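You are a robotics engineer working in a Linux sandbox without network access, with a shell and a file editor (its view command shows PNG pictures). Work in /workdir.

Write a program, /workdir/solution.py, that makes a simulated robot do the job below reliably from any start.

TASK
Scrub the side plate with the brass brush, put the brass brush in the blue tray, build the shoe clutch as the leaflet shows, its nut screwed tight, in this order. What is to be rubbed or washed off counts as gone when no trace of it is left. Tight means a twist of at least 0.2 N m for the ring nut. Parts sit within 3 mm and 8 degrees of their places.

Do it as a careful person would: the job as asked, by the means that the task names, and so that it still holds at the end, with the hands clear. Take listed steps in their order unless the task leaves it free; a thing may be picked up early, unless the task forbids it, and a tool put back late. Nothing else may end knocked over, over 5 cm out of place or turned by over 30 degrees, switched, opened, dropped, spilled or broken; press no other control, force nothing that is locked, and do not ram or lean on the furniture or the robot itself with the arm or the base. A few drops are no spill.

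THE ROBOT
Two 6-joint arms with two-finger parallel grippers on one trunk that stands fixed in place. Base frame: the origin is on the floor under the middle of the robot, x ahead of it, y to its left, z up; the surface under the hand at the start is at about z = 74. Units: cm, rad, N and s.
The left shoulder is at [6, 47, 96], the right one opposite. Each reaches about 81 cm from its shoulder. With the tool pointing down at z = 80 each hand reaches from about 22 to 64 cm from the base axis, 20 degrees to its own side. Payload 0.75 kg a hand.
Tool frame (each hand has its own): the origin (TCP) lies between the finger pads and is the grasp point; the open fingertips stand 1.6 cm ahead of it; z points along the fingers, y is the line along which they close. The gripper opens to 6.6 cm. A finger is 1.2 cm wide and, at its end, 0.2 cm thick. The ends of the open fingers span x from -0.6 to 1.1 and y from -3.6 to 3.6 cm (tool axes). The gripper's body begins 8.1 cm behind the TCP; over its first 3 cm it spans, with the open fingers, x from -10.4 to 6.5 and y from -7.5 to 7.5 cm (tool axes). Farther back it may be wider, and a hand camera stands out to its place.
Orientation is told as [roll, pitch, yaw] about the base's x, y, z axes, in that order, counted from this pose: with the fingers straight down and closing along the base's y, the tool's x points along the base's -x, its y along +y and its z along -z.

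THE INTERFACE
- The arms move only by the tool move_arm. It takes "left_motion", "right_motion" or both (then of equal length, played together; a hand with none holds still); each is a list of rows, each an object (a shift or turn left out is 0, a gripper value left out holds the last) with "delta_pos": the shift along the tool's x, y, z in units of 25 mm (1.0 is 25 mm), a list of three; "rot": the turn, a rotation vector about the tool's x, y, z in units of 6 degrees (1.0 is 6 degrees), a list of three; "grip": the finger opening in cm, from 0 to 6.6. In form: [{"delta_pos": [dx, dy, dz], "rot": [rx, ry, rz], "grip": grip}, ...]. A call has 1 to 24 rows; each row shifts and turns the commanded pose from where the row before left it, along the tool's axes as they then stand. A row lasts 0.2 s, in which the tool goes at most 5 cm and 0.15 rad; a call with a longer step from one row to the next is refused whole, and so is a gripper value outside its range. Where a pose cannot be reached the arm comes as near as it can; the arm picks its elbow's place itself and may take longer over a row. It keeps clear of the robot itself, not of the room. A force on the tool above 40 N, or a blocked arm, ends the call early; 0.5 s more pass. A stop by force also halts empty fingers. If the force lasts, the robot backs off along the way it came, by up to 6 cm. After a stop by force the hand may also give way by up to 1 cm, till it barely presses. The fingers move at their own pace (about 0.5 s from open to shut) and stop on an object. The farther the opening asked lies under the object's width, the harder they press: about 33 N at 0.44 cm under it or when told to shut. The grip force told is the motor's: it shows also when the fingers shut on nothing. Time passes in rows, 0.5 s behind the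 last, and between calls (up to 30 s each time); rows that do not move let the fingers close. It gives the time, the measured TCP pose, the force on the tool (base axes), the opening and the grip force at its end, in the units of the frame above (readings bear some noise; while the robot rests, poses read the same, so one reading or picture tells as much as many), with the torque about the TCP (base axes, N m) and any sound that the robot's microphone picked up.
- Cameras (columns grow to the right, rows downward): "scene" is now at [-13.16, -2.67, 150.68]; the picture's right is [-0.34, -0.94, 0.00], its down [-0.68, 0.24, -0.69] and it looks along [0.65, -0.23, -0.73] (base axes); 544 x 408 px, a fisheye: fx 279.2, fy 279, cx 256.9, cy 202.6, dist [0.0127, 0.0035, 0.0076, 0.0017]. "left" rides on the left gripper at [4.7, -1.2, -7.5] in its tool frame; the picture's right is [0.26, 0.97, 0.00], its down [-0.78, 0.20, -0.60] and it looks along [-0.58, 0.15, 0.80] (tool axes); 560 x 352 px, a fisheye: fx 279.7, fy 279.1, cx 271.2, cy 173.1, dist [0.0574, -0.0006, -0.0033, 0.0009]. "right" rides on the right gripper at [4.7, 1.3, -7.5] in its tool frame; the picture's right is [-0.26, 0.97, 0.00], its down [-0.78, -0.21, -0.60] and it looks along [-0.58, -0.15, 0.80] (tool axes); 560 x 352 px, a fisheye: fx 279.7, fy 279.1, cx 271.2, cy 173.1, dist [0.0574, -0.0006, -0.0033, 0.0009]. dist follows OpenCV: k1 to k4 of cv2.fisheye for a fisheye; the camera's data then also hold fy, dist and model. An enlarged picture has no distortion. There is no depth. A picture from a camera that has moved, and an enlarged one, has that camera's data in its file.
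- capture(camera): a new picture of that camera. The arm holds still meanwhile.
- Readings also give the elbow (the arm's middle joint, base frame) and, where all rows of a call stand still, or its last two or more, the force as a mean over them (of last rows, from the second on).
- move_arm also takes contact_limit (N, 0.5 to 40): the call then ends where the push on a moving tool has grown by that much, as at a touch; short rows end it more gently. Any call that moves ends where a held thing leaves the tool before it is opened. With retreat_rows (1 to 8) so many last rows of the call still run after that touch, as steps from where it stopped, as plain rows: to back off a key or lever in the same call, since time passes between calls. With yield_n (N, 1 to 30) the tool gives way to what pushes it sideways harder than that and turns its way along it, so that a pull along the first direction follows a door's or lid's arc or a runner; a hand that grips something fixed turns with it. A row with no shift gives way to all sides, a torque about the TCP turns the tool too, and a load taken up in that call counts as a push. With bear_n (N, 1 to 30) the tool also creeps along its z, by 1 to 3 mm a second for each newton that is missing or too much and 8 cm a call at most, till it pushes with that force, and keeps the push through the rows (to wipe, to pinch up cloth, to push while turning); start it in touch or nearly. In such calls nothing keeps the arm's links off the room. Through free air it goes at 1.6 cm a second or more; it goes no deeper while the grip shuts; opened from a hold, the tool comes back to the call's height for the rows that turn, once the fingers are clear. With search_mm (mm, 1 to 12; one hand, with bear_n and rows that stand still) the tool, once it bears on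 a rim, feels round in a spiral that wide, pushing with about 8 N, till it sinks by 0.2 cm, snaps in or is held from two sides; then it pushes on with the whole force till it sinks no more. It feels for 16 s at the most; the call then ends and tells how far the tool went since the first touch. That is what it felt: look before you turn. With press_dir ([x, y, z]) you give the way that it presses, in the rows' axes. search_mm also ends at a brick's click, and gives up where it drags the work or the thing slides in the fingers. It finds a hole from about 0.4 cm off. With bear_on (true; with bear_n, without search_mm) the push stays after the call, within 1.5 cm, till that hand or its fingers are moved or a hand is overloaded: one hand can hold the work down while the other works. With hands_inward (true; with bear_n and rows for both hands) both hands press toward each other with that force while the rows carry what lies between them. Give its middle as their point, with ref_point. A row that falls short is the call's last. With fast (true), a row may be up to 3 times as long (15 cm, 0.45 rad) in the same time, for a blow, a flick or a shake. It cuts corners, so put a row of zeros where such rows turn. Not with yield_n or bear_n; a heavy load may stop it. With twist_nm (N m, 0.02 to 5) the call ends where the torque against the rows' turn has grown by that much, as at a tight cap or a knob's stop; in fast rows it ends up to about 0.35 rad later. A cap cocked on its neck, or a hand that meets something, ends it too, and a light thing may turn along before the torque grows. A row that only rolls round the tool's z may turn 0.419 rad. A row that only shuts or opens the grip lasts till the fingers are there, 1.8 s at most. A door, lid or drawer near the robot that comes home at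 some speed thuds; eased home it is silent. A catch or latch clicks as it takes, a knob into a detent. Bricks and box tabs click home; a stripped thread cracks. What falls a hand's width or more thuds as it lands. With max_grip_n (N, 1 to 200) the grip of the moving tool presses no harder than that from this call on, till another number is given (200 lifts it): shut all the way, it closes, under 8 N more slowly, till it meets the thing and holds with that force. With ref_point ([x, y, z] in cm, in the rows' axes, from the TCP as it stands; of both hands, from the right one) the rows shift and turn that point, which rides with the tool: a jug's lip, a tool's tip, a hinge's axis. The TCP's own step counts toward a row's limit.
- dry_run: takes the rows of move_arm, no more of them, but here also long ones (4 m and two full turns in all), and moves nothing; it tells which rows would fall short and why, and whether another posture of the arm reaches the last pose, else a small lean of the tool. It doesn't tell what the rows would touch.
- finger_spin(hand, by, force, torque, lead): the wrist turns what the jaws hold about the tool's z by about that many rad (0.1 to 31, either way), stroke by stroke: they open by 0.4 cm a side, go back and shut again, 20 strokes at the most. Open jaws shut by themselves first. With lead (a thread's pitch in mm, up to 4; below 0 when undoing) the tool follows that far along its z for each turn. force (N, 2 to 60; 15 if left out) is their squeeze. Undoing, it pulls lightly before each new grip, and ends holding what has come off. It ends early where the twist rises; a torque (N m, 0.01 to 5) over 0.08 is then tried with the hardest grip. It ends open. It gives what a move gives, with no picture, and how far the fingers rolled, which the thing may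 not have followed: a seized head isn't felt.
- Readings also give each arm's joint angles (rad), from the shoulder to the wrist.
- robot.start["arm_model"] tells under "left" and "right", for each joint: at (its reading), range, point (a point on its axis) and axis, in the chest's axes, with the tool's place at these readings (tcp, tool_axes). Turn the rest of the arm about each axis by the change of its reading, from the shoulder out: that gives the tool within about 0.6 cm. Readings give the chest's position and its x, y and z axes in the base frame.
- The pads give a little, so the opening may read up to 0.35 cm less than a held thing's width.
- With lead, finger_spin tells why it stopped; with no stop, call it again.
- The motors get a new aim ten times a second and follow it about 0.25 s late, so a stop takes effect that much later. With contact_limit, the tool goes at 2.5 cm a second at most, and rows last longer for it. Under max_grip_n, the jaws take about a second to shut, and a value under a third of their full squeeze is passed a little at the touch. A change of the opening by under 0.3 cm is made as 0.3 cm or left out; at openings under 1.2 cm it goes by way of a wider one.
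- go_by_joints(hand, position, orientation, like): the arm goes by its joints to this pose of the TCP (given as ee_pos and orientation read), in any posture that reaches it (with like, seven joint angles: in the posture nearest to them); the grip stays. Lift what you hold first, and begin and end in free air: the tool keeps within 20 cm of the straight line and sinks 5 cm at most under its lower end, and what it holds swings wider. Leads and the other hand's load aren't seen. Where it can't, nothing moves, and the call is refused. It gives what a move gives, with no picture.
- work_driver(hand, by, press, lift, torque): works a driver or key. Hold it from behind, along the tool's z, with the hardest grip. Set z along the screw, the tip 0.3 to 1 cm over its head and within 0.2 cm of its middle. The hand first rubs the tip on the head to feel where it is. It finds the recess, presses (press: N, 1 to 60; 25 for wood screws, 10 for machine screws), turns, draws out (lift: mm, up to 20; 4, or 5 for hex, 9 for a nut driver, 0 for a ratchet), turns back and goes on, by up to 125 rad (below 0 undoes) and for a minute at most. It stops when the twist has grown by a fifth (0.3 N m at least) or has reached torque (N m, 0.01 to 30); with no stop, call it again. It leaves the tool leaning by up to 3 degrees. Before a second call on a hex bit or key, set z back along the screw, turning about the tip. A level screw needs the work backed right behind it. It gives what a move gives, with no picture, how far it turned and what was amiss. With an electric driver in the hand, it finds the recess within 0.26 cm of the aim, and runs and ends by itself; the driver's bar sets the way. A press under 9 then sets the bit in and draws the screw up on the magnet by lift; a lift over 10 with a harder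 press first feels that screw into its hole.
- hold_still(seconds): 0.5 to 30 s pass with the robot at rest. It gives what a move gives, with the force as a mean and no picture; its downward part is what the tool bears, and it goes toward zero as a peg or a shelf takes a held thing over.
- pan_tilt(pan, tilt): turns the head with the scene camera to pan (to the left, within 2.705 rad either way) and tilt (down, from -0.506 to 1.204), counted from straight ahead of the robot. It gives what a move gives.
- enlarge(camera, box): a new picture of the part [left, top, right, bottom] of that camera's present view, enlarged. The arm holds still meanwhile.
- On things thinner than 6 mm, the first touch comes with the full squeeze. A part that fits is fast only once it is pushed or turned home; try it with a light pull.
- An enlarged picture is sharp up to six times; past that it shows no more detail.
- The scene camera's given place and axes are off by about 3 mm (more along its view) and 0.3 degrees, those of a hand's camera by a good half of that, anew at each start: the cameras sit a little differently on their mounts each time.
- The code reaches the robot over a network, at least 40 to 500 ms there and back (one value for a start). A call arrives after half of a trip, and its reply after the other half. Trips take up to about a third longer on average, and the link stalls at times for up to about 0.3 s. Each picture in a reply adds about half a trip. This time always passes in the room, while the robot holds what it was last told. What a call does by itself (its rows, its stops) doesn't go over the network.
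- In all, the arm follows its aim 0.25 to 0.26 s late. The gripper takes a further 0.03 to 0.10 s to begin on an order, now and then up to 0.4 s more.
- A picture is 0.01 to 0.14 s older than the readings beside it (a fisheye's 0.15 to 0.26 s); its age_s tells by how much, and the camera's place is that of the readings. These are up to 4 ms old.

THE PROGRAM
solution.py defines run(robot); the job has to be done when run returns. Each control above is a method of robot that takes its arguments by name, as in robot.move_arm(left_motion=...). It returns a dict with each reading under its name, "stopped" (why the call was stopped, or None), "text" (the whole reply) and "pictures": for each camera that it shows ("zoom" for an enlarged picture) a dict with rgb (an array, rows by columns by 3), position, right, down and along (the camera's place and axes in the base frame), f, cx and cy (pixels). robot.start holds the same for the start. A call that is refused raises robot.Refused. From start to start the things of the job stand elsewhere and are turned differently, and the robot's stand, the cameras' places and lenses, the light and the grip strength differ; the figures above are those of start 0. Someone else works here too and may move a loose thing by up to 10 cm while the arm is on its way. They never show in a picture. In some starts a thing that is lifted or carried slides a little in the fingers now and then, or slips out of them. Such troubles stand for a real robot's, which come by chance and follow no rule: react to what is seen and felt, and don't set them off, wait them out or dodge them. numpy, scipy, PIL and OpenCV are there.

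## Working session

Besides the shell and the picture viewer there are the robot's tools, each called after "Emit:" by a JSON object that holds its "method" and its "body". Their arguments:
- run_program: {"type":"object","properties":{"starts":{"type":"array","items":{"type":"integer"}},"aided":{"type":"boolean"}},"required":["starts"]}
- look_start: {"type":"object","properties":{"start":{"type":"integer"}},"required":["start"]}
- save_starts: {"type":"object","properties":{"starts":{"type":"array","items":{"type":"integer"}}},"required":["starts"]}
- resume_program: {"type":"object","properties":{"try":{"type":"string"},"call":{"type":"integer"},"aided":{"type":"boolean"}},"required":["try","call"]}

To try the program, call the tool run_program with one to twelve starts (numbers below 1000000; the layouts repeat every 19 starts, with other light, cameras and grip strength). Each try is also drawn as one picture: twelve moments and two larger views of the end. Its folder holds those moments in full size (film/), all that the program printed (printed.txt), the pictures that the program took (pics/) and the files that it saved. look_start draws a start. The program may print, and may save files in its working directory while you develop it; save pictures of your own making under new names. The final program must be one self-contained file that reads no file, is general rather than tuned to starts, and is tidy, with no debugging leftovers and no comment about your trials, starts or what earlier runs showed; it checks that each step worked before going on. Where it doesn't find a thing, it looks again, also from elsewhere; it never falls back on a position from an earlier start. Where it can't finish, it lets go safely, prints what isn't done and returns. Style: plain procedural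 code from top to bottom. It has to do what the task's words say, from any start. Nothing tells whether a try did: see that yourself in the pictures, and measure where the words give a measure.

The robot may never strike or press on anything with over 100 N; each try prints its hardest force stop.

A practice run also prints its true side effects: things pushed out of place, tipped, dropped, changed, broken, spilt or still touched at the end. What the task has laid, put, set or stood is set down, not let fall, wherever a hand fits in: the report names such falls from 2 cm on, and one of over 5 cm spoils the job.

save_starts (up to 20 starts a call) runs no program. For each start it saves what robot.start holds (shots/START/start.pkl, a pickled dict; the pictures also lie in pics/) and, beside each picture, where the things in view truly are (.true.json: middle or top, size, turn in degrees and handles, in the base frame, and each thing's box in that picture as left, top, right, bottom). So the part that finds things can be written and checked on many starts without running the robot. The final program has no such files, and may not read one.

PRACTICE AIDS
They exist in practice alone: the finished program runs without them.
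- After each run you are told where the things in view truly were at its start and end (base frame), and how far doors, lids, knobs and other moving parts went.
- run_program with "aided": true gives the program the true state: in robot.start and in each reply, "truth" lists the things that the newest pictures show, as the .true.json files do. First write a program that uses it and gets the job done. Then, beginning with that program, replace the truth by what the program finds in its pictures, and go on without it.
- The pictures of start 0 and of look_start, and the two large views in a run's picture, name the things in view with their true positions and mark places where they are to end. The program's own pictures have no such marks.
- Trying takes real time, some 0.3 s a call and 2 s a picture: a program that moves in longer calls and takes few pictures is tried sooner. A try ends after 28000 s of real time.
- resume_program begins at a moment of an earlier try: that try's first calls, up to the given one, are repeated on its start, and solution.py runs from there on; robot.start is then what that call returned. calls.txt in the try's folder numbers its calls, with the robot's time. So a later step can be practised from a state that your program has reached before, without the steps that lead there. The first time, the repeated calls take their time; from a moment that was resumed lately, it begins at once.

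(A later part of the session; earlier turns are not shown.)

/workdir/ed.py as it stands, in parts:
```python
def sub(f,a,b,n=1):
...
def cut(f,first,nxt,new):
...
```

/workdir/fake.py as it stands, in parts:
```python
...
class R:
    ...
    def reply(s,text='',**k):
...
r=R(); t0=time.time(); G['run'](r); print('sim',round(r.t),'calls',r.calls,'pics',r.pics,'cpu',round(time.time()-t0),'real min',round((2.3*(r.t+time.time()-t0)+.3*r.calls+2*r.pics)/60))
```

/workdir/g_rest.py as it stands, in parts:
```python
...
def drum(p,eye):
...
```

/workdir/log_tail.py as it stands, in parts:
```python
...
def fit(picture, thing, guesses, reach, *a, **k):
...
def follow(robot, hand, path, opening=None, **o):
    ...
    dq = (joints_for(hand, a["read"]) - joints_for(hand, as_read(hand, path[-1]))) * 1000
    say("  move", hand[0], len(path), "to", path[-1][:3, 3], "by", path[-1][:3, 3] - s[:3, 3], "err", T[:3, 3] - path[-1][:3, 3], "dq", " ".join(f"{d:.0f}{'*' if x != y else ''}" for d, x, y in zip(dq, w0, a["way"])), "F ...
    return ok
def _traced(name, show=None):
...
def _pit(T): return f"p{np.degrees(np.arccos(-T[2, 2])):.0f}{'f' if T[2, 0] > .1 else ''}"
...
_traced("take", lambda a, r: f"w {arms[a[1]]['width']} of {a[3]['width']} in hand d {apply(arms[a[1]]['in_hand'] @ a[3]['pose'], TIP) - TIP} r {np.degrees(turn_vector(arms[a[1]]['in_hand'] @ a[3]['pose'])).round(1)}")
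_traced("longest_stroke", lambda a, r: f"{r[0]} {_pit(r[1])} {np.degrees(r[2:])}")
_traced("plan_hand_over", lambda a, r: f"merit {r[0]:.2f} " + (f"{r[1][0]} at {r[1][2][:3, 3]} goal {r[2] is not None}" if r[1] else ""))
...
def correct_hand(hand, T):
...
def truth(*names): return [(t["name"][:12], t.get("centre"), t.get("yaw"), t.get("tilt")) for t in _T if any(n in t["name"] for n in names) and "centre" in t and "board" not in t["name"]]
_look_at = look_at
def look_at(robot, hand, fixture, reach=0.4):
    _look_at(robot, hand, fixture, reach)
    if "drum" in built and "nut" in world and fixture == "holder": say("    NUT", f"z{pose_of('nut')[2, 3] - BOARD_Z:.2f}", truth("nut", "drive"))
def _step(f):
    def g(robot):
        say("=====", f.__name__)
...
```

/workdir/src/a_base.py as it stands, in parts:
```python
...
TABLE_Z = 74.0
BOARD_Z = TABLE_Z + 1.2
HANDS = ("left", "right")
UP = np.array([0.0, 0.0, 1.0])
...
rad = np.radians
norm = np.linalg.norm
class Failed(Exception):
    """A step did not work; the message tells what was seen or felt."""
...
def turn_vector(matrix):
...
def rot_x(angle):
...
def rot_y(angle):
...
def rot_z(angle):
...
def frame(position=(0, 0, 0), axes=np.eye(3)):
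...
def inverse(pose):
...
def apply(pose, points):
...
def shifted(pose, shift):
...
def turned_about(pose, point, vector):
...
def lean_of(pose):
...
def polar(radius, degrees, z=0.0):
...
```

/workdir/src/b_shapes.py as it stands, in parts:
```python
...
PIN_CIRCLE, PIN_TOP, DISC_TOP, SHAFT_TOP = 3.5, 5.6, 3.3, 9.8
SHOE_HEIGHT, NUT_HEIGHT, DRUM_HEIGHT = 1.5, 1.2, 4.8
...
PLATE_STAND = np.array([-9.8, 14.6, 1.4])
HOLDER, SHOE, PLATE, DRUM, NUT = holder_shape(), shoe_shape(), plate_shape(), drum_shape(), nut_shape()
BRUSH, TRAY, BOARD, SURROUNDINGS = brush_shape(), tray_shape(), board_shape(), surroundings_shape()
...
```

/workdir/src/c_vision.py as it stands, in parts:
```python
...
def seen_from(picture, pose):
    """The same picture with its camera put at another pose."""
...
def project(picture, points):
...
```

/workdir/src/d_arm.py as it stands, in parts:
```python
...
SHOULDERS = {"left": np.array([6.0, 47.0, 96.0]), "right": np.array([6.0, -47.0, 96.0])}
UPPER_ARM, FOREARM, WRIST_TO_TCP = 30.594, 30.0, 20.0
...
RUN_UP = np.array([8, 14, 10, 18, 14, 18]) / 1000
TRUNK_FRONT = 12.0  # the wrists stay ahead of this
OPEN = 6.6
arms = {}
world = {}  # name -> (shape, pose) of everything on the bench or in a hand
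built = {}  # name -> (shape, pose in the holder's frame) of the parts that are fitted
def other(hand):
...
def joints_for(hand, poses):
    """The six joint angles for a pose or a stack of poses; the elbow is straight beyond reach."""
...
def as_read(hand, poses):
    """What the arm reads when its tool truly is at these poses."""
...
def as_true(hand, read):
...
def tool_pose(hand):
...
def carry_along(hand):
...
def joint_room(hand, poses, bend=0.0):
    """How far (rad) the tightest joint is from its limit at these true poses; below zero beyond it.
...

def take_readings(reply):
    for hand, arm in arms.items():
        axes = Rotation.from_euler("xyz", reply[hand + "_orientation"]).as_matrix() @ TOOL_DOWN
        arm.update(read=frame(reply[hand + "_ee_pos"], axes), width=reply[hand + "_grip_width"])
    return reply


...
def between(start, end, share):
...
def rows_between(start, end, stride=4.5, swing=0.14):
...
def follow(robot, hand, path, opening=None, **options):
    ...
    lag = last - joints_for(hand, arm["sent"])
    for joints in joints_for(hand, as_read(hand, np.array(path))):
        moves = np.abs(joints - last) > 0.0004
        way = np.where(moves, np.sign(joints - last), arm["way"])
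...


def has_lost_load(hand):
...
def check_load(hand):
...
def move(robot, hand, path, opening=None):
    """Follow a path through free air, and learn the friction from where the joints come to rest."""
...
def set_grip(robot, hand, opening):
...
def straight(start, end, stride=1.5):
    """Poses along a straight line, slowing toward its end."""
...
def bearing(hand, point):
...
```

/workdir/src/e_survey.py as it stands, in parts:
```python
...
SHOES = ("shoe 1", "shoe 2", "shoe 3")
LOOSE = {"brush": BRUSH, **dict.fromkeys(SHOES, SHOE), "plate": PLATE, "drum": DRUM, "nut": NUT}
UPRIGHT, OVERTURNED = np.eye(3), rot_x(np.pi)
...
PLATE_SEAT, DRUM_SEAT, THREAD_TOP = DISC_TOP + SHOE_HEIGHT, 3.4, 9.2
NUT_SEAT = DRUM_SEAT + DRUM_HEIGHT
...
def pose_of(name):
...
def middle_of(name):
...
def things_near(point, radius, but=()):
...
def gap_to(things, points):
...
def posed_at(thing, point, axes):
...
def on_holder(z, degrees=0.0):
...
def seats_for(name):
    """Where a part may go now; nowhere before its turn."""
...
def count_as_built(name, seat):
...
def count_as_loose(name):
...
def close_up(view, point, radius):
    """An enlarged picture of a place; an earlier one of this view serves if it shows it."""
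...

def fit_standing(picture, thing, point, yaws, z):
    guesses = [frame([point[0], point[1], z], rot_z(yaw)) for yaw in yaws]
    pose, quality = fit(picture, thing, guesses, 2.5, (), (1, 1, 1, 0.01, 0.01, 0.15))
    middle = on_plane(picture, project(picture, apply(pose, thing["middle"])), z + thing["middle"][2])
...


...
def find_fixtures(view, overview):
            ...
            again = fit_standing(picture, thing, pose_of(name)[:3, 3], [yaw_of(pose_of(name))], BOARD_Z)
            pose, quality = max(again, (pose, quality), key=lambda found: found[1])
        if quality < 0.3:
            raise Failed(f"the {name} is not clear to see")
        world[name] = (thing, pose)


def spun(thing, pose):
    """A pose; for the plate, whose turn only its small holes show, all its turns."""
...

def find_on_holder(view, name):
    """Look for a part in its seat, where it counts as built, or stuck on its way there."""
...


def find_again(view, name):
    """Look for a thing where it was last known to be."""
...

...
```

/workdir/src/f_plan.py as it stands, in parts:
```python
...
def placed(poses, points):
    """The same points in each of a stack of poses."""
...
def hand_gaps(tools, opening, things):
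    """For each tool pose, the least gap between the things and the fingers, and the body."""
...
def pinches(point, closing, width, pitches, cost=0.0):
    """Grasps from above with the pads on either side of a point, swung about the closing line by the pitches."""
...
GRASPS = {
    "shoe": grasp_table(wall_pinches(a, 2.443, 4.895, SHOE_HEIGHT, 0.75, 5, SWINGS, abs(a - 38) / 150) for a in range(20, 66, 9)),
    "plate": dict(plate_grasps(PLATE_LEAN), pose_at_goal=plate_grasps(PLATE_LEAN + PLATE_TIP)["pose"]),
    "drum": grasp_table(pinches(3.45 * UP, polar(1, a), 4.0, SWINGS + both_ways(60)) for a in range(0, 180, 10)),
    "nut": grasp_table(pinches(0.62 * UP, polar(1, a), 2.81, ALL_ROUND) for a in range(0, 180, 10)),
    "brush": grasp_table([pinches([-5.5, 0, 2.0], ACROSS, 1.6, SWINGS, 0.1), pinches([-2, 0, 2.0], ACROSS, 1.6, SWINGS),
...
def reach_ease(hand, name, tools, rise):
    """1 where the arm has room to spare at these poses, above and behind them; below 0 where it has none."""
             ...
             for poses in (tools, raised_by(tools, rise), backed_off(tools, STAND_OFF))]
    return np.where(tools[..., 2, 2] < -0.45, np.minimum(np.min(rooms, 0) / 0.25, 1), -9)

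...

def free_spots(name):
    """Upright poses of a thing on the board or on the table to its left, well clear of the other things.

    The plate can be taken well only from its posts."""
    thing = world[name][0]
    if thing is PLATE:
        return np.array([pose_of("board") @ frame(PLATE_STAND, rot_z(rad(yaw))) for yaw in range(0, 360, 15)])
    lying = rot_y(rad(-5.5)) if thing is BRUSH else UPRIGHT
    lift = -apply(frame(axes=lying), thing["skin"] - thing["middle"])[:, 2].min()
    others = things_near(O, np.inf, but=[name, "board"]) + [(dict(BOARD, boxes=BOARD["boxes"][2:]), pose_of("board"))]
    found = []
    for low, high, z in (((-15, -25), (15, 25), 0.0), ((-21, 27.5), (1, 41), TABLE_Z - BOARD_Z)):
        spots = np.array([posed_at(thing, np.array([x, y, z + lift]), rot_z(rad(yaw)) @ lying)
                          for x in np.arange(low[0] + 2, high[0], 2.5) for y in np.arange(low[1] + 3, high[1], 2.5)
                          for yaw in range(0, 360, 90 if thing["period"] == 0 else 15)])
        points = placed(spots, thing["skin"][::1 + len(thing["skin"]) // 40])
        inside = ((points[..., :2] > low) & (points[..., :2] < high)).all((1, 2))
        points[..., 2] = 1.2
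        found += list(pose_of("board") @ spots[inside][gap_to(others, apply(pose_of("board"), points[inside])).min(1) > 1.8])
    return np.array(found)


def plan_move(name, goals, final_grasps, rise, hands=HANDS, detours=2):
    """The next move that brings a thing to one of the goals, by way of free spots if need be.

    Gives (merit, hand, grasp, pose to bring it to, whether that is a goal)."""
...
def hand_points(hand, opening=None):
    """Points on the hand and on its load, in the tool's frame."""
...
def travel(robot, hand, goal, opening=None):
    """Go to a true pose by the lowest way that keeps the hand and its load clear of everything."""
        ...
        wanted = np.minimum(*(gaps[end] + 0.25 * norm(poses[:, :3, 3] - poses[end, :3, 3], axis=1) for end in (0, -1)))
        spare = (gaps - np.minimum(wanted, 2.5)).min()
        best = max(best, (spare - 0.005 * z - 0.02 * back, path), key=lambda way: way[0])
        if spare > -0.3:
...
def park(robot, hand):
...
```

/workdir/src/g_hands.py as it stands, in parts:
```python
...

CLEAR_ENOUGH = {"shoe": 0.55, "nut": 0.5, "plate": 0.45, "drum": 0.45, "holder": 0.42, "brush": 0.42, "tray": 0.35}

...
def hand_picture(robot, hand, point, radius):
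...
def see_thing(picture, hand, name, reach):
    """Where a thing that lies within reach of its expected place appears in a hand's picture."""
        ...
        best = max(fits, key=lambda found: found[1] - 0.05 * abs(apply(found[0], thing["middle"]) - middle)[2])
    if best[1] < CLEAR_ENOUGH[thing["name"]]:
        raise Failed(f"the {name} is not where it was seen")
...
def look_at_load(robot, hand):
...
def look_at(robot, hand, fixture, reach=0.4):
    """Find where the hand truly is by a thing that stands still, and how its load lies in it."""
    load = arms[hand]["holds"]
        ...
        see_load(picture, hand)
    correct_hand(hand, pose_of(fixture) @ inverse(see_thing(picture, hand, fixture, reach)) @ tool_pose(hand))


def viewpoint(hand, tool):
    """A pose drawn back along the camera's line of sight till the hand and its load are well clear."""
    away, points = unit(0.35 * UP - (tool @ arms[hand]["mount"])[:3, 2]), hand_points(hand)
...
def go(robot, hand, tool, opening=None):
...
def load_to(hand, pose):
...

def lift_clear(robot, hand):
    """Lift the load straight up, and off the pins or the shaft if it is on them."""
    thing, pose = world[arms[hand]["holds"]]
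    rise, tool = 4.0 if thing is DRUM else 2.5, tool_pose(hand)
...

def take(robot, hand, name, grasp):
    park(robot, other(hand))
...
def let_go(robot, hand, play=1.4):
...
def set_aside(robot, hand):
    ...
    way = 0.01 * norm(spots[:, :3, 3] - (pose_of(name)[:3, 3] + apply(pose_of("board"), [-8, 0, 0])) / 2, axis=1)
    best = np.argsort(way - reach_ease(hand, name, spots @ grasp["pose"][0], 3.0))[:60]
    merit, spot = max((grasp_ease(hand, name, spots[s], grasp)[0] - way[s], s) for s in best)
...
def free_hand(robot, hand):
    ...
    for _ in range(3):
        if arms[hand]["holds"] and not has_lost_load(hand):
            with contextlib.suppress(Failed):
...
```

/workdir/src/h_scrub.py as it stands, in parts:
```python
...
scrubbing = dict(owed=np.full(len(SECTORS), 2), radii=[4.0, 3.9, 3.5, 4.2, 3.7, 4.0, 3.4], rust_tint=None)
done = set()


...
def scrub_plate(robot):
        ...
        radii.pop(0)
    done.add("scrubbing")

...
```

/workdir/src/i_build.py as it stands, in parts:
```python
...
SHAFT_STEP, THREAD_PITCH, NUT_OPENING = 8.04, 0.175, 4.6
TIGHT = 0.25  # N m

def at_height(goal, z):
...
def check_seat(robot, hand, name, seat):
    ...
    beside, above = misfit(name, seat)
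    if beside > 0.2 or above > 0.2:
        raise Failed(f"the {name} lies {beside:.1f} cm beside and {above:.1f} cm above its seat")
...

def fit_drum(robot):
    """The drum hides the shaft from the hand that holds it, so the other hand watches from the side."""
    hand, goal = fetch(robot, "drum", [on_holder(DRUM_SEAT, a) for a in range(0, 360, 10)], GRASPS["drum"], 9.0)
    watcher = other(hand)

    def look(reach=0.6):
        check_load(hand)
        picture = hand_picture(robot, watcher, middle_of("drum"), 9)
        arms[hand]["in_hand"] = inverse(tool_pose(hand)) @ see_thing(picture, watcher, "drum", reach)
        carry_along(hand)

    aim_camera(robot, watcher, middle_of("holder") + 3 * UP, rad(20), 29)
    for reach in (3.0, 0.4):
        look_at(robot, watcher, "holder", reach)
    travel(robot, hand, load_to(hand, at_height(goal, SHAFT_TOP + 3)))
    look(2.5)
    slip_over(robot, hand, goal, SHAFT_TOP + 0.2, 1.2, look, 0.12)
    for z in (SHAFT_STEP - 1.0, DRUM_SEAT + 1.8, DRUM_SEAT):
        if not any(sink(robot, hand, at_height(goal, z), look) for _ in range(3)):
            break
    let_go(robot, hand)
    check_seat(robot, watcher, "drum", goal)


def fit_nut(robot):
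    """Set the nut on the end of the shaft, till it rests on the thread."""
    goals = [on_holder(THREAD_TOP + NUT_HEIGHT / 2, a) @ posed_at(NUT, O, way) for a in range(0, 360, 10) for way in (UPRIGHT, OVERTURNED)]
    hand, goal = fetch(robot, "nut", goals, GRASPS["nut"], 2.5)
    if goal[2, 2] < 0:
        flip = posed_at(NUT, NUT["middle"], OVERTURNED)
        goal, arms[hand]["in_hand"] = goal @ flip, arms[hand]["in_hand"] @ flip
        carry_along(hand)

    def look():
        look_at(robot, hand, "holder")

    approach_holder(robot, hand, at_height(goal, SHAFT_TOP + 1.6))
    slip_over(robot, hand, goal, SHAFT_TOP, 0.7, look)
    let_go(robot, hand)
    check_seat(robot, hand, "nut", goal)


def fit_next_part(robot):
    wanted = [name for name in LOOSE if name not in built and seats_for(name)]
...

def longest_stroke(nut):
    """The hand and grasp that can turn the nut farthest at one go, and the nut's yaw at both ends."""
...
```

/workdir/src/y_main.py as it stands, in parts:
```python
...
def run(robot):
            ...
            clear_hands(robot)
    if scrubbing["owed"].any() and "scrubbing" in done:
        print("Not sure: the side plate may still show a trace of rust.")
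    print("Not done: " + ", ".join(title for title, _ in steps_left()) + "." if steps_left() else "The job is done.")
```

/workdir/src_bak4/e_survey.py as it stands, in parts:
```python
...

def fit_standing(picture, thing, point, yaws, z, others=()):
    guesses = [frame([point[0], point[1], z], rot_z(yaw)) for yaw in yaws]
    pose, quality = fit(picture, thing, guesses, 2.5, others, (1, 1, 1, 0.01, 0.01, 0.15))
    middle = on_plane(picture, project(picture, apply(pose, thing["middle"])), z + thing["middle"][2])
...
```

```bash
cd /workdir && cp -r src src_bak6 && cat > e1.py <<'EOF'
from ed import *
# ---- arm
sub('d_arm.py','''TRUNK_FRONT = 12.0  # the wrists stay ahead of this
''','''TRUNK_FRONT = 12.0  # the wrists stay ahead of this
LIFTING_REACH = 52.0  # farther out, a shoulder can hold the drum and lower it, but not raise it
''')
sub('d_arm.py','''def take_readings(reply):''','''def strain(hand, tools):
    """How far the middle of the hand is beyond the reach at which the shoulder can raise the drum."""
    return norm((backed_off(tools, WRIST_TO_TCP / 2)[..., :3, 3] - SHOULDERS[hand])[..., :2], axis=-1) - LIFTING_REACH


def bears_drum(hand):
    return arms[hand]["holds"] == "drum" and world["drum"][1][2, 3] > BOARD_Z + 1


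def take_readings(reply):''')
sub('d_arm.py','''width=reply[hand + "_grip_width"])''','''width=reply[hand + "_grip_width"], torque=reply[hand + "_torque"])''')
sub('d_arm.py','''    for joints in joints_for(hand, as_read(hand, np.array(path))):
        moves =''','''    for pose, joints in zip(path, joints_for(hand, as_read(hand, np.array(path)))):
        if bears_drum(hand) and strain(hand, pose) > 0:
            joints[1] = max(joints[1], last[1])
        moves =''')
# ---- plan
sub('f_plan.py','''    return np.where(tools[..., 2, 2] < -0.45, np.minimum(np.min(rooms, 0) / 0.25, 1), -9)''',
'''    most = 1 - 0.035 * np.maximum(strain(hand, tools), 0) * (name == "drum")
    return np.where(tools[..., 2, 2] < -0.45, np.minimum(np.min(rooms, 0) / 0.25, most), -9)''')
cut('f_plan.py','def free_spots','def plan_move','''def free_spots(name):
    """Upright poses of a thing on the board or on the table to its left, well clear of the other things.

    The plate can be taken well only from its posts. To be turned over, the nut is stood on its rim."""
    thing = world[name][0]
    if thing is PLATE:
        return np.array([pose_of("board") @ frame(PLATE_STAND, rot_z(rad(yaw))) for yaw in range(0, 360, 15)])
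    lying = rot_y(rad(-5.5)) if thing is BRUSH else UPRIGHT
    turns = [rot_z(rad(yaw)) @ lying for yaw in range(0, 360, 90 if thing["period"] == 0 else 15)]
    if thing is NUT and lean_of(pose_of(name)) > rad(60):
        turns += [rot_z(rad(yaw)) @ rot_x(np.pi / 2) for yaw in range(0, 360, 20)]
    lifts = [-((thing["skin"] - thing["middle"]) @ axes[2]).min() for axes in turns]
    others = things_near(O, np.inf, but=[name, "board"]) + [(dict(BOARD, boxes=BOARD["boxes"][2:]), pose_of("board"))]
    found = []
    for low, high, z in (((-15, -25), (15, 25), 0.0), ((-21, 27.5), (1, 41), TABLE_Z - BOARD_Z)):
        spots = np.array([posed_at(thing, np.array([x, y, z + lift]), axes) for x in np.arange(low[0] + 2, high[0], 2.5)
                          for y in np.arange(low[1] + 3, high[1], 2.5) for axes, lift in zip(turns, lifts)])
        points = placed(spots, thing["skin"][::1 + len(thing["skin"]) // 40])
        inside = ((points[..., :2] > low) & (points[..., :2] < high)).all((1, 2))
        points[..., 2] = 1.2
        found += list(pose_of("board") @ spots[inside][gap_to(others, apply(pose_of("board"), points[inside])).min(1) > 1.8])
    return np.array(found)


''')
sub('f_plan.py','''        spare = (gaps - np.minimum(wanted, 2.5)).min()
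''','''        climbs = np.maximum(-np.diff(joints_for(hand, as_read(hand, poses))[:, 1]), 0) * (strain(hand, poses[1:]) > 0)
        spare = (gaps - np.minimum(wanted, 2.5)).min() - 50 * climbs.sum() * bears_drum(hand)
''')
# ---- hands
sub('g_hands.py','''"holder": 0.42, "brush"''','''"holder": 0.36, "brush"''')
sub('g_hands.py','''    if best[1] < CLEAR_ENOUGH[thing["name"]]:''','''    as_expected = norm(apply(best[0], thing["middle"]) - middle) < 0.8
    if best[1] < CLEAR_ENOUGH[thing["name"]] * (0.7 if as_expected and reach < 1 else 1):''')
cut('g_hands.py','def lift_clear','def take(','''def is_on_shaft(name):
    beside, above = norm((middle_of(name) - middle_of("holder"))[:2]), (pose_of(name) - pose_of("holder"))[2, 3]
    return beside < 1.0 and above < SHAFT_TOP + 0.3


def drag_nearer(robot, hand):
    """Slide the drum along what it stands on, past the other things, till the shoulder can raise it."""
    start, tool, points = pose_of("drum")[:3, 3], tool_pose(hand), hand_points(hand)
    things, ways = things_near(O, np.inf, but=["drum"]), []
    for spot in np.unique(free_spots("drum")[:, :3, 3], axis=0):
        end = shifted(turned_about(tool, start, (bearing(hand, spot) - bearing(hand, start)) * UP), (spot - start) * [1, 1, 0])
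        if abs(spot[2] - start[2]) < 0.6 and joint_room(hand, end) > 0:
            path = straight(tool, end)
            gap = gap_to(things, placed(np.array(path), points) + 0.9 * UP).min()
            ways.append((min(gap, 0.8) - 0.3 * max(strain(hand, end) + 2, 0) - 0.02 * norm(spot - start), path))
    if ways:
        follow(robot, hand, max(ways, key=lambda way: way[0])[1])


def lift_clear(robot, hand):
    """Lift the load straight up, and off the pins or the shaft if it is on them."""
    if arms[hand]["holds"] == "drum" and not bears_drum(hand) and strain(hand, tool_pose(hand)) > 0:
        drag_nearer(robot, hand)
    thing, pose = world[arms[hand]["holds"]]
    rise, tool = 4.0 if thing is DRUM else 2.5, tool_pose(hand)
    if norm((pose - pose_of("holder"))[:2, 3]) < 2.5:
        top = pose_of("holder")[2, 3] + (PIN_TOP if thing is SHOE else SHAFT_TOP)
        rise = max(1.0, top + rise / 2 - apply(pose, thing["skin"])[:, 2].min())
    move(robot, hand, [raised_by(tool, height) for height in (0.2, 0.5, *np.linspace(0.9, rise, int(rise / 0.8) + 1))])


def can_be_lifted(name):
    """The drum is too heavy to be drawn off the shaft again."""
    return not (name == "drum" and is_on_shaft(name))


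''')
sub('g_hands.py','''    lift_clear(robot, hand)
    look_at_load(robot, hand)
''','''    if can_be_lifted(name):
        lift_clear(robot, hand)
        look_at_load(robot, hand)
''')
sub('g_hands.py','''    best = np.argsort(way - reach_ease(''','''    if bears_drum(hand) and strain(hand, tool_pose(hand)) > 0:
        shoulder = joints_for(hand, as_read(hand, raised_by(spots, 2.5) @ grasp["pose"][0]))[:, 1]
        way += 10 * np.maximum(joints_for(hand, arm["read"])[1] - shoulder, 0)
    best = np.argsort(way - reach_ease(''')
sub('g_hands.py','''        if arms[hand]["holds"] and not has_lost_load(hand):''','''        if arms[hand]["holds"] and not has_lost_load(hand) and can_be_lifted(arms[hand]["holds"]):''')
# ---- survey
cut('e_survey.py','def find_on_holder','def find_again','''def fit_above(picture, thing, seat, rises):
    """Fit a part that is straight above a seat by one of the rises. Gives that rise and its turn, or None."""
    guesses = [raised_by(pose, rise) for rise in rises[::6] for pose in spun(thing, seat)]
    pose, quality = fit(picture, thing, guesses, 0.3, [world["holder"]], (0.3, 0.05), 5)
    track = project(picture, apply(seat, thing["middle"]) + rises[:, None] * UP)
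    off = norm(track - project(picture, apply(pose, thing["middle"])), axis=1) * norm(seat[:3, 3] - picture["position"]) / picture["f"]
    return (rises[off.argmin()], pose[:3, :3]) if quality > 0.5 and off.min() < (0.6 if thing is DRUM else 0.25) else None


def find_on_holder(view, name):
    """Look for a part in its seat, where it counts as built, or stuck on its way there."""
    thing, picture = LOOSE[name], close_up(view, middle_of("holder") + 2 * UP, 10)
    lowest, highest, play = (-1.2, 1.3, 0.45) if thing is NUT else (0, 6.8 if thing is DRUM else 5.2, 0.25)
    for seat in seats_for(name):
        found = fit_above(picture, thing, seat, np.arange(lowest, highest, 0.05))
        if found:
            rise, axes = found
            change = turn_vector(seat[:3, :3].T @ axes) * [1, 1, thing["period"] != 0]
            if abs(rise) < play and norm(change) < rad(8):
                return count_as_built(name, seat)
            world[name] = (thing, posed_at(thing, apply(seat, thing["middle"]) + rise * UP, axes))
            return


''')
sub('e_survey.py','''def fit_standing(picture, thing, point, yaws, z):
    guesses = [frame([point[0], point[1], z], rot_z(yaw)) for yaw in yaws]
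    pose, quality = fit(picture, thing, guesses, 2.5, (), (1, 1, 1, 0.01, 0.01, 0.15))''','''def fit_standing(picture, thing, point, yaws, z, others=()):
    guesses = [frame([point[0], point[1], z], rot_z(yaw)) for yaw in yaws]
    pose, quality = fit(picture, thing, guesses, 2.5, others, (1, 1, 1, 0.01, 0.01, 0.15))''')
sub('e_survey.py','''            pose, quality = max(again, (pose, quality), key=lambda found: found[1])
''','''            pose, quality = max(again, (pose, quality), key=lambda found: found[1])
        if name == "holder" and name in world and quality < 0.45:
            cover = [(DRUM, frame([point[0], point[1], BOARD_Z + z])) for z in (3, 5.5, 8)]
            pose, quality = max(fit_standing(picture, thing, point, yaws, BOARD_Z, cover), (pose, quality), key=lambda found: found[1])
''')
# ---- build
sub('i_build.py','''    if beside > 0.2 or above > 0.2:''','''    if beside > 0.2 or not -0.5 < above < 0.2:''')
cut('i_build.py','def fit_drum','def fit_next_part','''def fit_drum(robot):
    """The drum hides the shaft from the hand that holds it, so the other hand watches from the side.

    The arm cannot raise it out there, so it comes from above and from the shoulder's side, and only sinks."""
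    hand, goal = fetch(robot, "drum", [on_holder(DRUM_SEAT, a) for a in range(0, 360, 10)], GRASPS["drum"], 9.0)
    watcher, inward = other(hand), polar(-1, np.degrees(bearing(hand, goal[:3, 3])))

    def look(reach=0.6):
        check_load(hand)
        picture = hand_picture(robot, watcher, middle_of("drum"), 9)
        arms[hand]["in_hand"] = inverse(tool_pose(hand)) @ see_thing(picture, watcher, "drum", reach)
        carry_along(hand)

    def over_shaft(short, height):
        return load_to(hand, shifted(at_height(goal, SHAFT_TOP + height), short * inward))

    aim_camera(robot, watcher, middle_of("holder") + 3 * UP, rad(20), 29)
    for reach in (3.0, 0.4):
        look_at(robot, watcher, "holder", reach)
    if is_on_shaft("drum"):
        look(1.0)
    else:
        travel(robot, hand, over_shaft(2.5, 4.0))
        look(2.5)
        for short, height in ((0.7, 3.0), (0.2, 2.0), (0, 1.2), (0, 0.6)):
            go(robot, hand, over_shaft(short, height))
            look(0.9)
    for z in (SHAFT_TOP - 1.0, SHAFT_STEP - 1.0, DRUM_SEAT + 1.8, DRUM_SEAT):
        if (pose_of("drum") - at_height(goal, z))[2, 3] > 0 and not any(sink(robot, hand, at_height(goal, z), look) for _ in range(4)):
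            break
    if not is_on_shaft("drum"):
        raise Failed("the drum does not go on")
    let_go(robot, hand)
    check_seat(robot, watcher, "drum", goal)


def fit_nut(robot):
    """Set the nut on the end of the shaft, till it rests on the thread.

    Its faces look alike, but only one takes the thread; upside down, it slides on down to the drum."""
    if is_on_shaft("nut") and middle_of("nut")[2] < on_holder(THREAD_TOP)[2, 3]:
        world["nut"] = (NUT, posed_at(NUT, middle_of("nut"), OVERTURNED))
        done.add("finding the nut's top")
    either_way = "finding the nut's top" not in done and lean_of(pose_of("nut")) > rad(60)
    ways = (UPRIGHT, OVERTURNED) if either_way else (UPRIGHT,)
    goals = [on_holder(THREAD_TOP + NUT_HEIGHT / 2, a) @ posed_at(NUT, O, way) for a in range(0, 360, 10) for way in ways]
    hand, goal = fetch(robot, "nut", goals, GRASPS["nut"], 2.5)
    if goal[2, 2] < 0:
        flip = posed_at(NUT, NUT["middle"], OVERTURNED)
        goal, arms[hand]["in_hand"] = goal @ flip, arms[hand]["in_hand"] @ flip
        carry_along(hand)

    def look():
        look_at(robot, hand, "holder")

    approach_holder(robot, hand, at_height(goal, SHAFT_TOP + 1.6))
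    slip_over(robot, hand, goal, SHAFT_TOP, 0.7, look)
    let_go(robot, hand)
    check_seat(robot, hand, "nut", goal)


''')
cut('i_build.py','def longest_stroke',None,'''def best_stroke(nut):
    """The hand and grasp with the most room to turn the nut, and four yaws of the nut along their stroke."""
    yaws, strokes = rad(np.arange(-270, 270, 3)), []
    poses = np.array([frame(nut[:3, 3], rot_z(yaw)) for yaw in yaws])
    things = things_near(nut[:3, 3], 30, but=["nut"])
    for hand, (grasp, _, _) in itertools.product(HANDS, pinches(0.5 * UP, polar(1, 0), 0, (33, 40, 45, 50, 55))):
        fingers, body = hand_gaps(poses @ grasp, OPEN, things)
        elbow = joints_for(hand, as_read(hand, poses @ grasp))[:, 2]
        free = (joint_room(hand, poses @ grasp) > 0.03) & (elbow > 0.6) & (fingers > 0.2) & (body > 1.5)
        for is_free, run in itertools.groupby(range(len(yaws)), free.__getitem__):
            run = yaws[list(run)]
            if is_free and len(run) > 5:
                stations = run.mean() + min(np.ptp(run), rad(96)) * np.linspace(0.5, -0.5, 4)
                strokes.append((min(len(run), 50) - 10 * grasp[2, 2] - 10 * (grasp[2, 0] > 0), hand, grasp, stations))
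    if not strokes:
        raise Failed("no hand can turn the nut")
    return max(strokes, key=lambda stroke: stroke[0])[1:]


def turn_nut_down(robot, heights):
    """Turn the nut stroke by stroke about its own axis, noting its height, till the pads slip on it at its seat.

    Gives by how much the twist has grown there."""
    hand, grasp, yaws = best_stroke(on_holder(NUT_SEAT))
    arm, errors = arms[hand], {}

    def tool(yaw, rise=0.0):
        return frame(on_holder(heights[-1] + rise)[:3, 3], rot_z(yaw)) @ grasp

    def swing(stations, rise):
        """The way round the nut by these yaws; the arm's error differs from one to the next."""
        marks, path = [arm["read"] @ inverse(grasp)], []
        for yaw in stations:
            arm.update(errors.get(yaw, {}))
            marks.append(as_read(hand, tool(yaw, rise)) @ inverse(grasp))
        for start, end in zip(marks, marks[1:]):
            count = rows_between(start, end, swing=0.135)
            path += [as_true(hand, between(start, end, k / count) @ grasp) for k in range(1, count + 1)]
        return path

    def look(yaw, reach):
        """Note the arm's error at a yaw; a change of it means that the holder has crept, and holds for all yaws."""
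        picture = look_at(robot, hand, "holder", reach)
        if yaw in errors:
            creep = arm["offset"] - errors[yaw]["offset"]
            errors.update({key: dict(error, offset=error["offset"] + creep) for key, error in errors.items()})
        errors[yaw] = dict(offset=arm["offset"], twist=arm["twist"])
        return picture

    def measure(picture, span):
        """How much higher than expected the nut is seen."""
        found = fit_above(picture, NUT, on_holder(heights[-1]), np.arange(-span, span + 0.01, 0.025))
        return found[0] if found else 0.0

    park(robot, other(hand))
    travel(robot, hand, backed_off(tool(yaws[0]), 3.5), NUT_OPENING)
    look_at(robot, hand, "holder", 2.5)
    go(robot, hand, tool(yaws[0], 0.9))
    rises = []
    for yaw in yaws:
        move(robot, hand, swing([yaw], 0.9))
        rises.append(measure(look(yaw, 1.5), 1.2))
    if heights[-1] > THREAD_TOP - 0.15 and abs(np.median(rises)) > 0.5:
        raise Failed("the nut does not rest on the thread")
    heights[-1] = max(heights[-1] + np.median(rises), NUT_SEAT)
    twists, growth, at, stations, turned, misses = [], [], 3, yaws, 0.0, 0
    while len(growth) < 16 and not (len(growth) > 5 and min(growth[-4:]) > 0.22):
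        move(robot, hand, swing(stations[::-1][1:], 0.0))
        heights[-1] = max(heights[-1] + 0.5 * measure(look(stations[0], 0.9), 0.3), NUT_SEAT)
        for _ in range(3):
            if norm((tool_pose(hand) - tool(stations[0]))[:3, 3]) > 0.2:
                follow(robot, hand, [tool(stations[0])])
                look(stations[0], 0.6)
        set_grip(robot, hand, 0)
        if 2.2 < arm["width"] < 3.1:
            advance = THREAD_PITCH * np.ptp(stations) / (2 * np.pi)
            follow(robot, hand, swing(stations[1:], -advance - 0.05))
            turned, twist = turned + advance, arm["torque"][2]
            heights.append(max(heights[-1] - advance, NUT_SEAT))
            world["nut"] = (NUT, on_holder(heights[-1]))
            if heights[-1] < NUT_SEAT + 0.3 and twists:
                growth.append(twist - np.median(twists))
            else:
                twists.append(twist)
        else:
            misses += 1
        set_grip(robot, hand, NUT_OPENING)
        if misses > 3:
            raise Failed("the fingers miss the nut")
        if turned > 2.5 or turned > 0.5 and heights[-1] > THREAD_TOP - 0.2:
            raise Failed("the nut does not come down the thread")
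        stations = yaws[2:] if growth and growth[-1] > 0.13 and heights[-1] < NUT_SEAT + 0.15 else yaws
    let_go(robot, hand, 0.4)
    return np.median(growth[-5:])


def screw_nut(robot):
    """While it is turned the nut counts as loose; after a trouble it stays so unless it has taken the thread."""
    heights = [built["nut"][1][2, 3]]
    count_as_loose("nut")
    try:
        if turn_nut_down(robot, heights) < TIGHT:
            doubts.append("the nut is down on the drum, but the twist was not felt to grow enough")
        done.add("tightening")
    finally:
        if heights[-1] < THREAD_TOP - 0.2:
            count_as_built("nut", on_holder(heights[-1]))


''')
sub('i_build.py','TIGHT = 0.25  # N m','TIGHT = 0.2  # N m')
sub('i_build.py','twists, growth, at, stations, turned, misses = [], [], 3, yaws, 0.0, 0','twists, growth, stations, turned, misses = [], [], yaws, 0.0, 0')
sub('g_hands.py','''    """Find where the hand truly is by a thing that stands still, and how its load lies in it."""''','''    """Find where the hand truly is by a thing that stands still, and how its load lies in it. Gives the picture."""''')
sub('g_hands.py','''    correct_hand(hand, pose_of(fixture) @ inverse(see_thing(picture, hand, fixture, reach)) @ tool_pose(hand))


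def viewpoint''','''    correct_hand(hand, pose_of(fixture) @ inverse(see_thing(picture, hand, fixture, reach)) @ tool_pose(hand))
    return seen_from(picture, tool_pose(hand) @ arms[hand]["mount"])


def viewpoint''')
sub('h_scrub.py','''done = set()
''','''done, doubts = set(), []
''')
sub('h_scrub.py','''    done.add("scrubbing")''','''    if owed.any():
        doubts.append("the side plate may still show a trace of rust")
    done.add("scrubbing")''')
sub('y_main.py','''    if scrubbing["owed"].any() and "scrubbing" in done:
        print("Not sure: the side plate may still show a trace of rust.")
''','''    for doubt in doubts:
        print(f"Not sure: {doubt}.")
''')
sub('/workdir/log_tail.py','''_traced("longest_stroke", lambda a, r: f"{r[0]} {_pit(r[1])} {np.degrees(r[2:])}")''','''_traced("best_stroke", lambda a, r: f"{r[0]} {_pit(r[1])} {np.degrees(r[2])}")
_traced("fit_above", lambda a, r: r and round(r[0], 2))
_traced("turn_nut_down", lambda a, r: r)
_traced("drag_nearer")''')
sub('/workdir/log_tail.py','''    _look_at(robot, hand, fixture, reach)
''','''    r = _look_at(robot, hand, fixture, reach)
''')
sub('/workdir/log_tail.py','''truth("nut", "drive"))
''','''truth("nut", "drive"))
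    return r
''')
sub('/workdir/log_tail.py','''e{joints_for(hand, a['read'])[2]:.2f} tz''','''e{joints_for(hand, a['read'])[2]:.2f} s{strain(hand, T):.0f} tz''')
EOF
python3 e1.py && python3 build.py && cat t_plan.py && cat fake.py | head -120
```

```text
2112 lines
from dev import *
import dev,json,os
def load(i):
    world.clear(); built.clear()
    s=pickle.load(open(f'shots/{i}/start.pkl','rb'))
    class R: start=s
    wake_arms(R)
    T=json.load(open(f'shots/{i}/pics/000_scene.true.json'))['things']
    f=sorted(glob.glob(f'runs/00[67]_start{i}/log.pkl'))[-1]; pics=[e.get('pic',e) for e in pickle.load(open(f,'rb'))]
    def z(robot,camera,lens,point,radius):
        if radius>40: return pics[1]
        return min(pics[1:],key=lambda p:np.abs(project(p,point)-272).max() if p is not pics[1] else 272-radius*p['f']/100*.8)
    head['lens']=pics[0]; dev.zoom=z; survey(None)
def desc(name,p):
    m,h,g,to,fin=p; T=to@g['pose']; P=pose_of(name)@g['pose']
    pit=lambda T:f"{np.degrees(np.arccos(-T[2,2])):.0f}{'f' if T[2,0]>.1 else ''}"
    return f"{h[0]} {m:.2f} p{pit(P)}>{pit(T)}"+('' if fin else f" via({to[0,3]:.0f},{to[1,3]:.0f})")
def sim(name,goals,grasps,rise,hands=HANDS):
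    out=[]
    for k in range(3):
        p=plan_move(name,goals,grasps,rise,hands)
        if p[0]<-.6: out.append('FAIL'); break
        out.append(desc(name,p)); world[name]=(world[name][0],p[3])
        if p[4]: break
    else: out.append('LOOP')
    return name+': '+', '.join(out)
if __name__=='__main__':
  for i in [int(a) for a in sys.argv[1:]]:
    load(i); H=pose_of('holder'); t0=time.time(); out=[]; world.pop('brush')
    for k,n in enumerate(SHOES):
        out.append(sim(n,[H@frame(3.9*UP,rot_z(rad(120*k)))],GRASPS['shoe'],3.0)); world[n]=(SHOE,H@frame(DISC_TOP*UP,rot_z(rad(120*k))))
    out.append(sim('plate',[H@frame(10.8*UP,rot_z(rad(120*k))) for k in range(3)],GRASPS['plate'],0.5)); world.pop('plate')
    out.append(sim('drum',[H@frame(3.4*UP,rot_z(rad(a))) for a in range(0,360,10)],GRASPS['drum'],9.0))
    out.append(sim('nut',[H@posed_at(NUT,8.8*UP,rot_z(rad(a))@w) for a in range(0,360,10) for w in (UPRIGHT,OVERTURNED)],GRASPS['nut'],2.5))
    print(i,f'{time.time()-t0:.0f}s',' | '.join(out))
"""Offline stand-in: ideal kinematics, blank pictures, fits return their guess."""
import sys,os,pickle,glob,time,numpy as np
from scipy.spatial.transform import Rotation
os.makedirs('/tmp/fake'+sys.argv[1],exist_ok=True); os.chdir('/tmp/fake'+sys.argv[1])
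for f in ('looks.pkl',):
    if os.path.exists(f): os.remove(f)
i=int(sys.argv[1]); G={}
exec(compile(open('/workdir/solution.py').read(),'solution.py','exec'),G)
g=type('g',(),{'__getattr__':lambda s,k:G[k]})()
start=pickle.load(open(f'/workdir/shots/{i}/start.pkl','rb'))
pics=[e.get('pic',e) for e in pickle.load(open(sorted(glob.glob(f'/workdir/runs/00[67]_start{i%19}/log.pkl'))[-1],'rb'))]
class R:
    class Refused(Exception): pass
    def __init__(s):
        s.start=start; s.t=0; s.calls=0; s.pics=0
        s.T={h:g.frame(start[h+'_ee_pos'],Rotation.from_euler('xyz',start[h+'_orientation']).as_matrix()@g.TOOL_DOWN) for h in g.HANDS}; s.w={h:6.6 for h in g.HANDS}
    def reply(s,text='',**k):
        s.calls+=1; s.t+=.3; r=dict(t=s.t,stopped=None,text=text,**k)
        for h,T in s.T.items():
            q=g.joints_for(h,T)+np.array([1.5,10,-1,-1,6,5])*0e-3; T=g.pose_for(h,q)
            r.update({h+'_ee_pos':T[:3,3].tolist(),h+'_orientation':Rotation.from_matrix(T[:3,:3]@g.TOOL_DOWN).as_euler('xyz').tolist(),h+'_grip_width':s.w[h],h+'_contact_force':[0,0,0],h+'_torque':[0,0,0],h+'_grip_force':0})
        return r
    def move_arm(s,**k):
        text=''; n=0
        for h in g.HANDS:
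            rows=k.get(h+'_motion',[]); assert len(rows)<=24; n=max(n,len(rows))
            for row in rows:
                d=np.array(row.get('delta_pos',[0,0,0]))*2.5; w=np.array(row.get('rot',[0,0,0]))*np.radians(6); m=3 if k.get('fast') else 1
                assert np.linalg.norm(d)<=5*m and np.linalg.norm(w)<=.15*m,(d,w)
                s.T[h]=s.T[h]@g.frame(d,g.turn(w)); q=g.joints_for(h,s.T[h])
                if (q<g.JOINT_LOW-.2).any() or (q>g.JOINT_HIGH+.1).any() or q[2]<.01: text='out of reach'; print('REACH',h,q.round(2))
                if 'grip' in row:
                    s.w[h]=row['grip']
                    if row['grip']==0:
                        tip=g.apply(s.T[h],g.TIP); n_=min((x for x in g.world if x in g.LOOSE),key=lambda x:g.gap_to([g.world[x]],tip[None])[0])
                        s.w[h]=dict(shoe=2.35,plate=2.8,drum=3.8,nut=2.6,brush=1.4)[g.world[n_][0]['name']]
        s.t+=.2*n+.5; return s.reply(text)
    def dry_run(s,**k): return s.reply("ok")
    def pan_tilt(s,**k): return s.reply()
    def hold_still(s,seconds): s.t+=seconds; return s.reply()
    def capture(s,camera): s.pics+=1; return s.reply(pictures={camera:pics[0] if camera=='scene' else start['pictures'][camera]})
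    def enlarge(s,camera,box): s.pics+=1; return s.reply(pictures={'zoom':dict(pics[1],f=400.,rgb=pics[1]['rgb'].copy())})
real=G['survey']; done=[]
def survey(robot):
    if done: r.pics+=5; return
    done.append(1); z=G['zoom']
    G['zoom']=lambda robot,camera,lens,point,radius: pics[1] if radius>40 else min(pics[1:],key=lambda p:np.abs(g.project(p,point)-272).max() if p is not pics[1] else 272-radius*p['f']/100*.8)
    real(robot); G['zoom']=z
    G['fit']=lambda picture,thing,guesses,*a,**k:(guesses[len(guesses)//2],.8)
    G['refine']=lambda picture,thing,pose,*a,**k:(pose,.8)
G['survey']=survey; G['rusty_sectors']=lambda robot: np.zeros(6,bool)
if len(sys.argv)>2: exec(sys.argv[2],G)
r=R(); t0=time.time(); G['run'](r); print('sim',round(r.t),'calls',r.calls,'pics',r.pics,'cpu',round(time.time()-t0),'real min',round((2.3*(r.t+time.time()-t0)+.3*r.calls+2*r.pics)/60))
```

```bash
cd /workdir && cat dev.py | head -30; cat > t_drum.py <<'EOF'
from t_plan import *
for i in [int(a) for a in sys.argv[1:]]:
    try: load(i)
    except Exception as e: print(i,'load',repr(e)[:60]); continue
    H=pose_of('holder'); t0=time.time(); world.pop('brush',None)
    for k,n in enumerate(SHOES): count_as_built(n,H@frame(DISC_TOP*UP,rot_z(rad(120*k))))
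    count_as_built('plate',on_holder(PLATE_SEAT)); D=pose_of('drum').copy(); out=[]
    for k in range(3):
        p=plan_move('drum',[on_holder(DRUM_SEAT,a) for a in range(0,360,10)],GRASPS['drum'],9.0)
        if p[0]<-.7: out.append(f'FAIL {p[0]:.2f}'); break
        m,h,g,to,fin=p; out.append(desc('drum',p)+f" s{strain(h,pose_of('drum')@g['pose']):.0f}>{strain(h,to@g['pose']):.0f}"); world['drum']=(DRUM,to)
        if fin: break
    print(i,'holder',H[:2,3].round(0),'drum',D[:2,3].round(0),' , '.join(out),f'{time.time()-t0:.0f}s',flush=True)
EOF
(python3 t_drum.py 0 1 2 3 4 5 6 7 > /tmp/a1.txt 2>&1 & python3 t_drum.py 8 9 10 11 12 14 15 18 > /tmp/a2.txt 2>&1; wait); cat /tmp/a1.txt /tmp/a2.txt
```

```text
import glob,pickle,sys,time
for f in sorted(glob.glob('/workdir/src/[a-y]_*.py')): exec(compile(open(f).read(),f,'exec'))
def overlay(pic,items,k=1.5,others=()):
    im=cv2.resize(np.ascontiguousarray(pic['rgb']),None,fx=k,fy=k,interpolation=cv2.INTER_CUBIC)
    for j,(thing,pose) in enumerate(items):
        E=visible_edges(pic,thing,pose,[x for i,x in enumerate(items) if i!=j]+list(others))
        for u in project(pic,apply(pose,E[:,:3])): cv2.circle(im,(int((u[0]+.5)*k*8-4),int((u[1]+.5)*k*8-4)),8,[(0,255,0),(255,255,0),(0,255,255),(255,0,255)][j%4],-1,cv2.LINE_AA,3)
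    return im
def sheet(ims,out='/workdir/v/a.png',cols=3,size=560):
    ims=[cv2.resize(im,(size,int(size*im.shape[0]/im.shape[1])),interpolation=cv2.INTER_AREA) for im in ims]
    h=max(i.shape[0] for i in ims); W=np.zeros((h*((len(ims)+cols-1)//cols),size*cols,3),np.uint8)
    for j,im in enumerate(ims): W[j//cols*h:j//cols*h+im.shape[0],j%cols*size:j%cols*size+size]=im
    cv2.imwrite(out,W[...,::-1])
def label(im,text):
    im=np.ascontiguousarray(im).copy(); cv2.putText(im,text,(5,24),0,im.shape[1]/900,(255,255,0),2); return im
def rpose(r,h): return frame(r[h+'_ee_pos'],Rotation.from_euler('xyz',r[h+'_orientation']).as_matrix()@TOOL_DOWN)
np.set_printoptions(precision=2,suppress=True,linewidth=160)
def looks(run):
    L={}; f=open(f'/workdir/runs/{run}/looks.pkl','rb')
    while True:
        try: r=pickle.load(f)
        except EOFError: break
        if 'pic' in r:
            r['pic']['rgb']=cv2.imdecode(r['pic']['jpg'],1); r['fits']=[]; L[r['n']]=r
        elif r['fit'] in L: L[r['fit']]['fits'].append((r['name'],camera_pose(L[r['fit']]['pic'])@r['pose'],r['q']))
    return L
SH=dict(holder=HOLDER,shoe=SHOE,plate=PLATE,drum=DRUM,nut=NUT,brush=BRUSH,tray=TRAY,board=BOARD,surroundings=SURROUNDINGS)
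def show(run,ns,cols=3,size=560,fits=True):
    L=looks(run); ims=[]
    for n in ns:
0 holder [53.  3.] drum [ 58. -23.] r 0.69 p60>60 s-3>8 2s
1 holder [53. -2.] drum [ 43. -30.] r 1.10 p51>60 s-10>5 2s
2 holder [53.  3.] drum [ 58. -16.] r 0.64 p40>40 via(40,-9) s2>-5 , l 1.09 p60>60 s4>4 4s
3 holder [53.  8.] drum [ 57. -17.] r 0.75 p54>54 via(40,-3) s-1>-1 , l 1.23 p54>54 s1>2 4s
4 holder [54.  3.] drum [ 58. -16.] r 0.64 p41>40 via(40,-9) s2>-5 , l 1.09 p60>60 s5>4 4s
5 holder [48. -2.] drum [ 53. -21.] r 1.22 p54>54 s-3>2 2s
6 holder [58. -7.] drum [ 61. -28.] r 1.06 p60>60 s-2>5 1s
7 holder [54. -7.] drum [ 49. -32.] r 1.19 p54>54 s-12>3 2s
8 holder [53.  3.] drum [ 57. -23.] r 0.70 p60>60 s-4>8 2s
9 holder [54. -8.] drum [ 51. -23.] r 1.20 p54>54 s-9>3 2s
10 holder [54.  2.] drum [ 58. -23.] r 0.67 p60>60 s-3>8 2s
11 holder [53. -2.] drum [ 55. -29.] r 1.09 p52>60 s-2>5 2s
12 holder [53.  3.] drum [ 59. -14.] r 0.64 p60>60 s3>9 2s
14 holder [54. -2.] drum [ 58. -21.] r 1.08 p60>60 s1>5 2s
15 holder [60. 13.] drum [64. -6.] r 0.14 p61>60 via(49,-1) s10>3 , l 1.14 p60>60 s3>3 4s
18 holder [59.  3.] drum [ 63. -16.] r 0.32 p61>60 s7>11 2s
```

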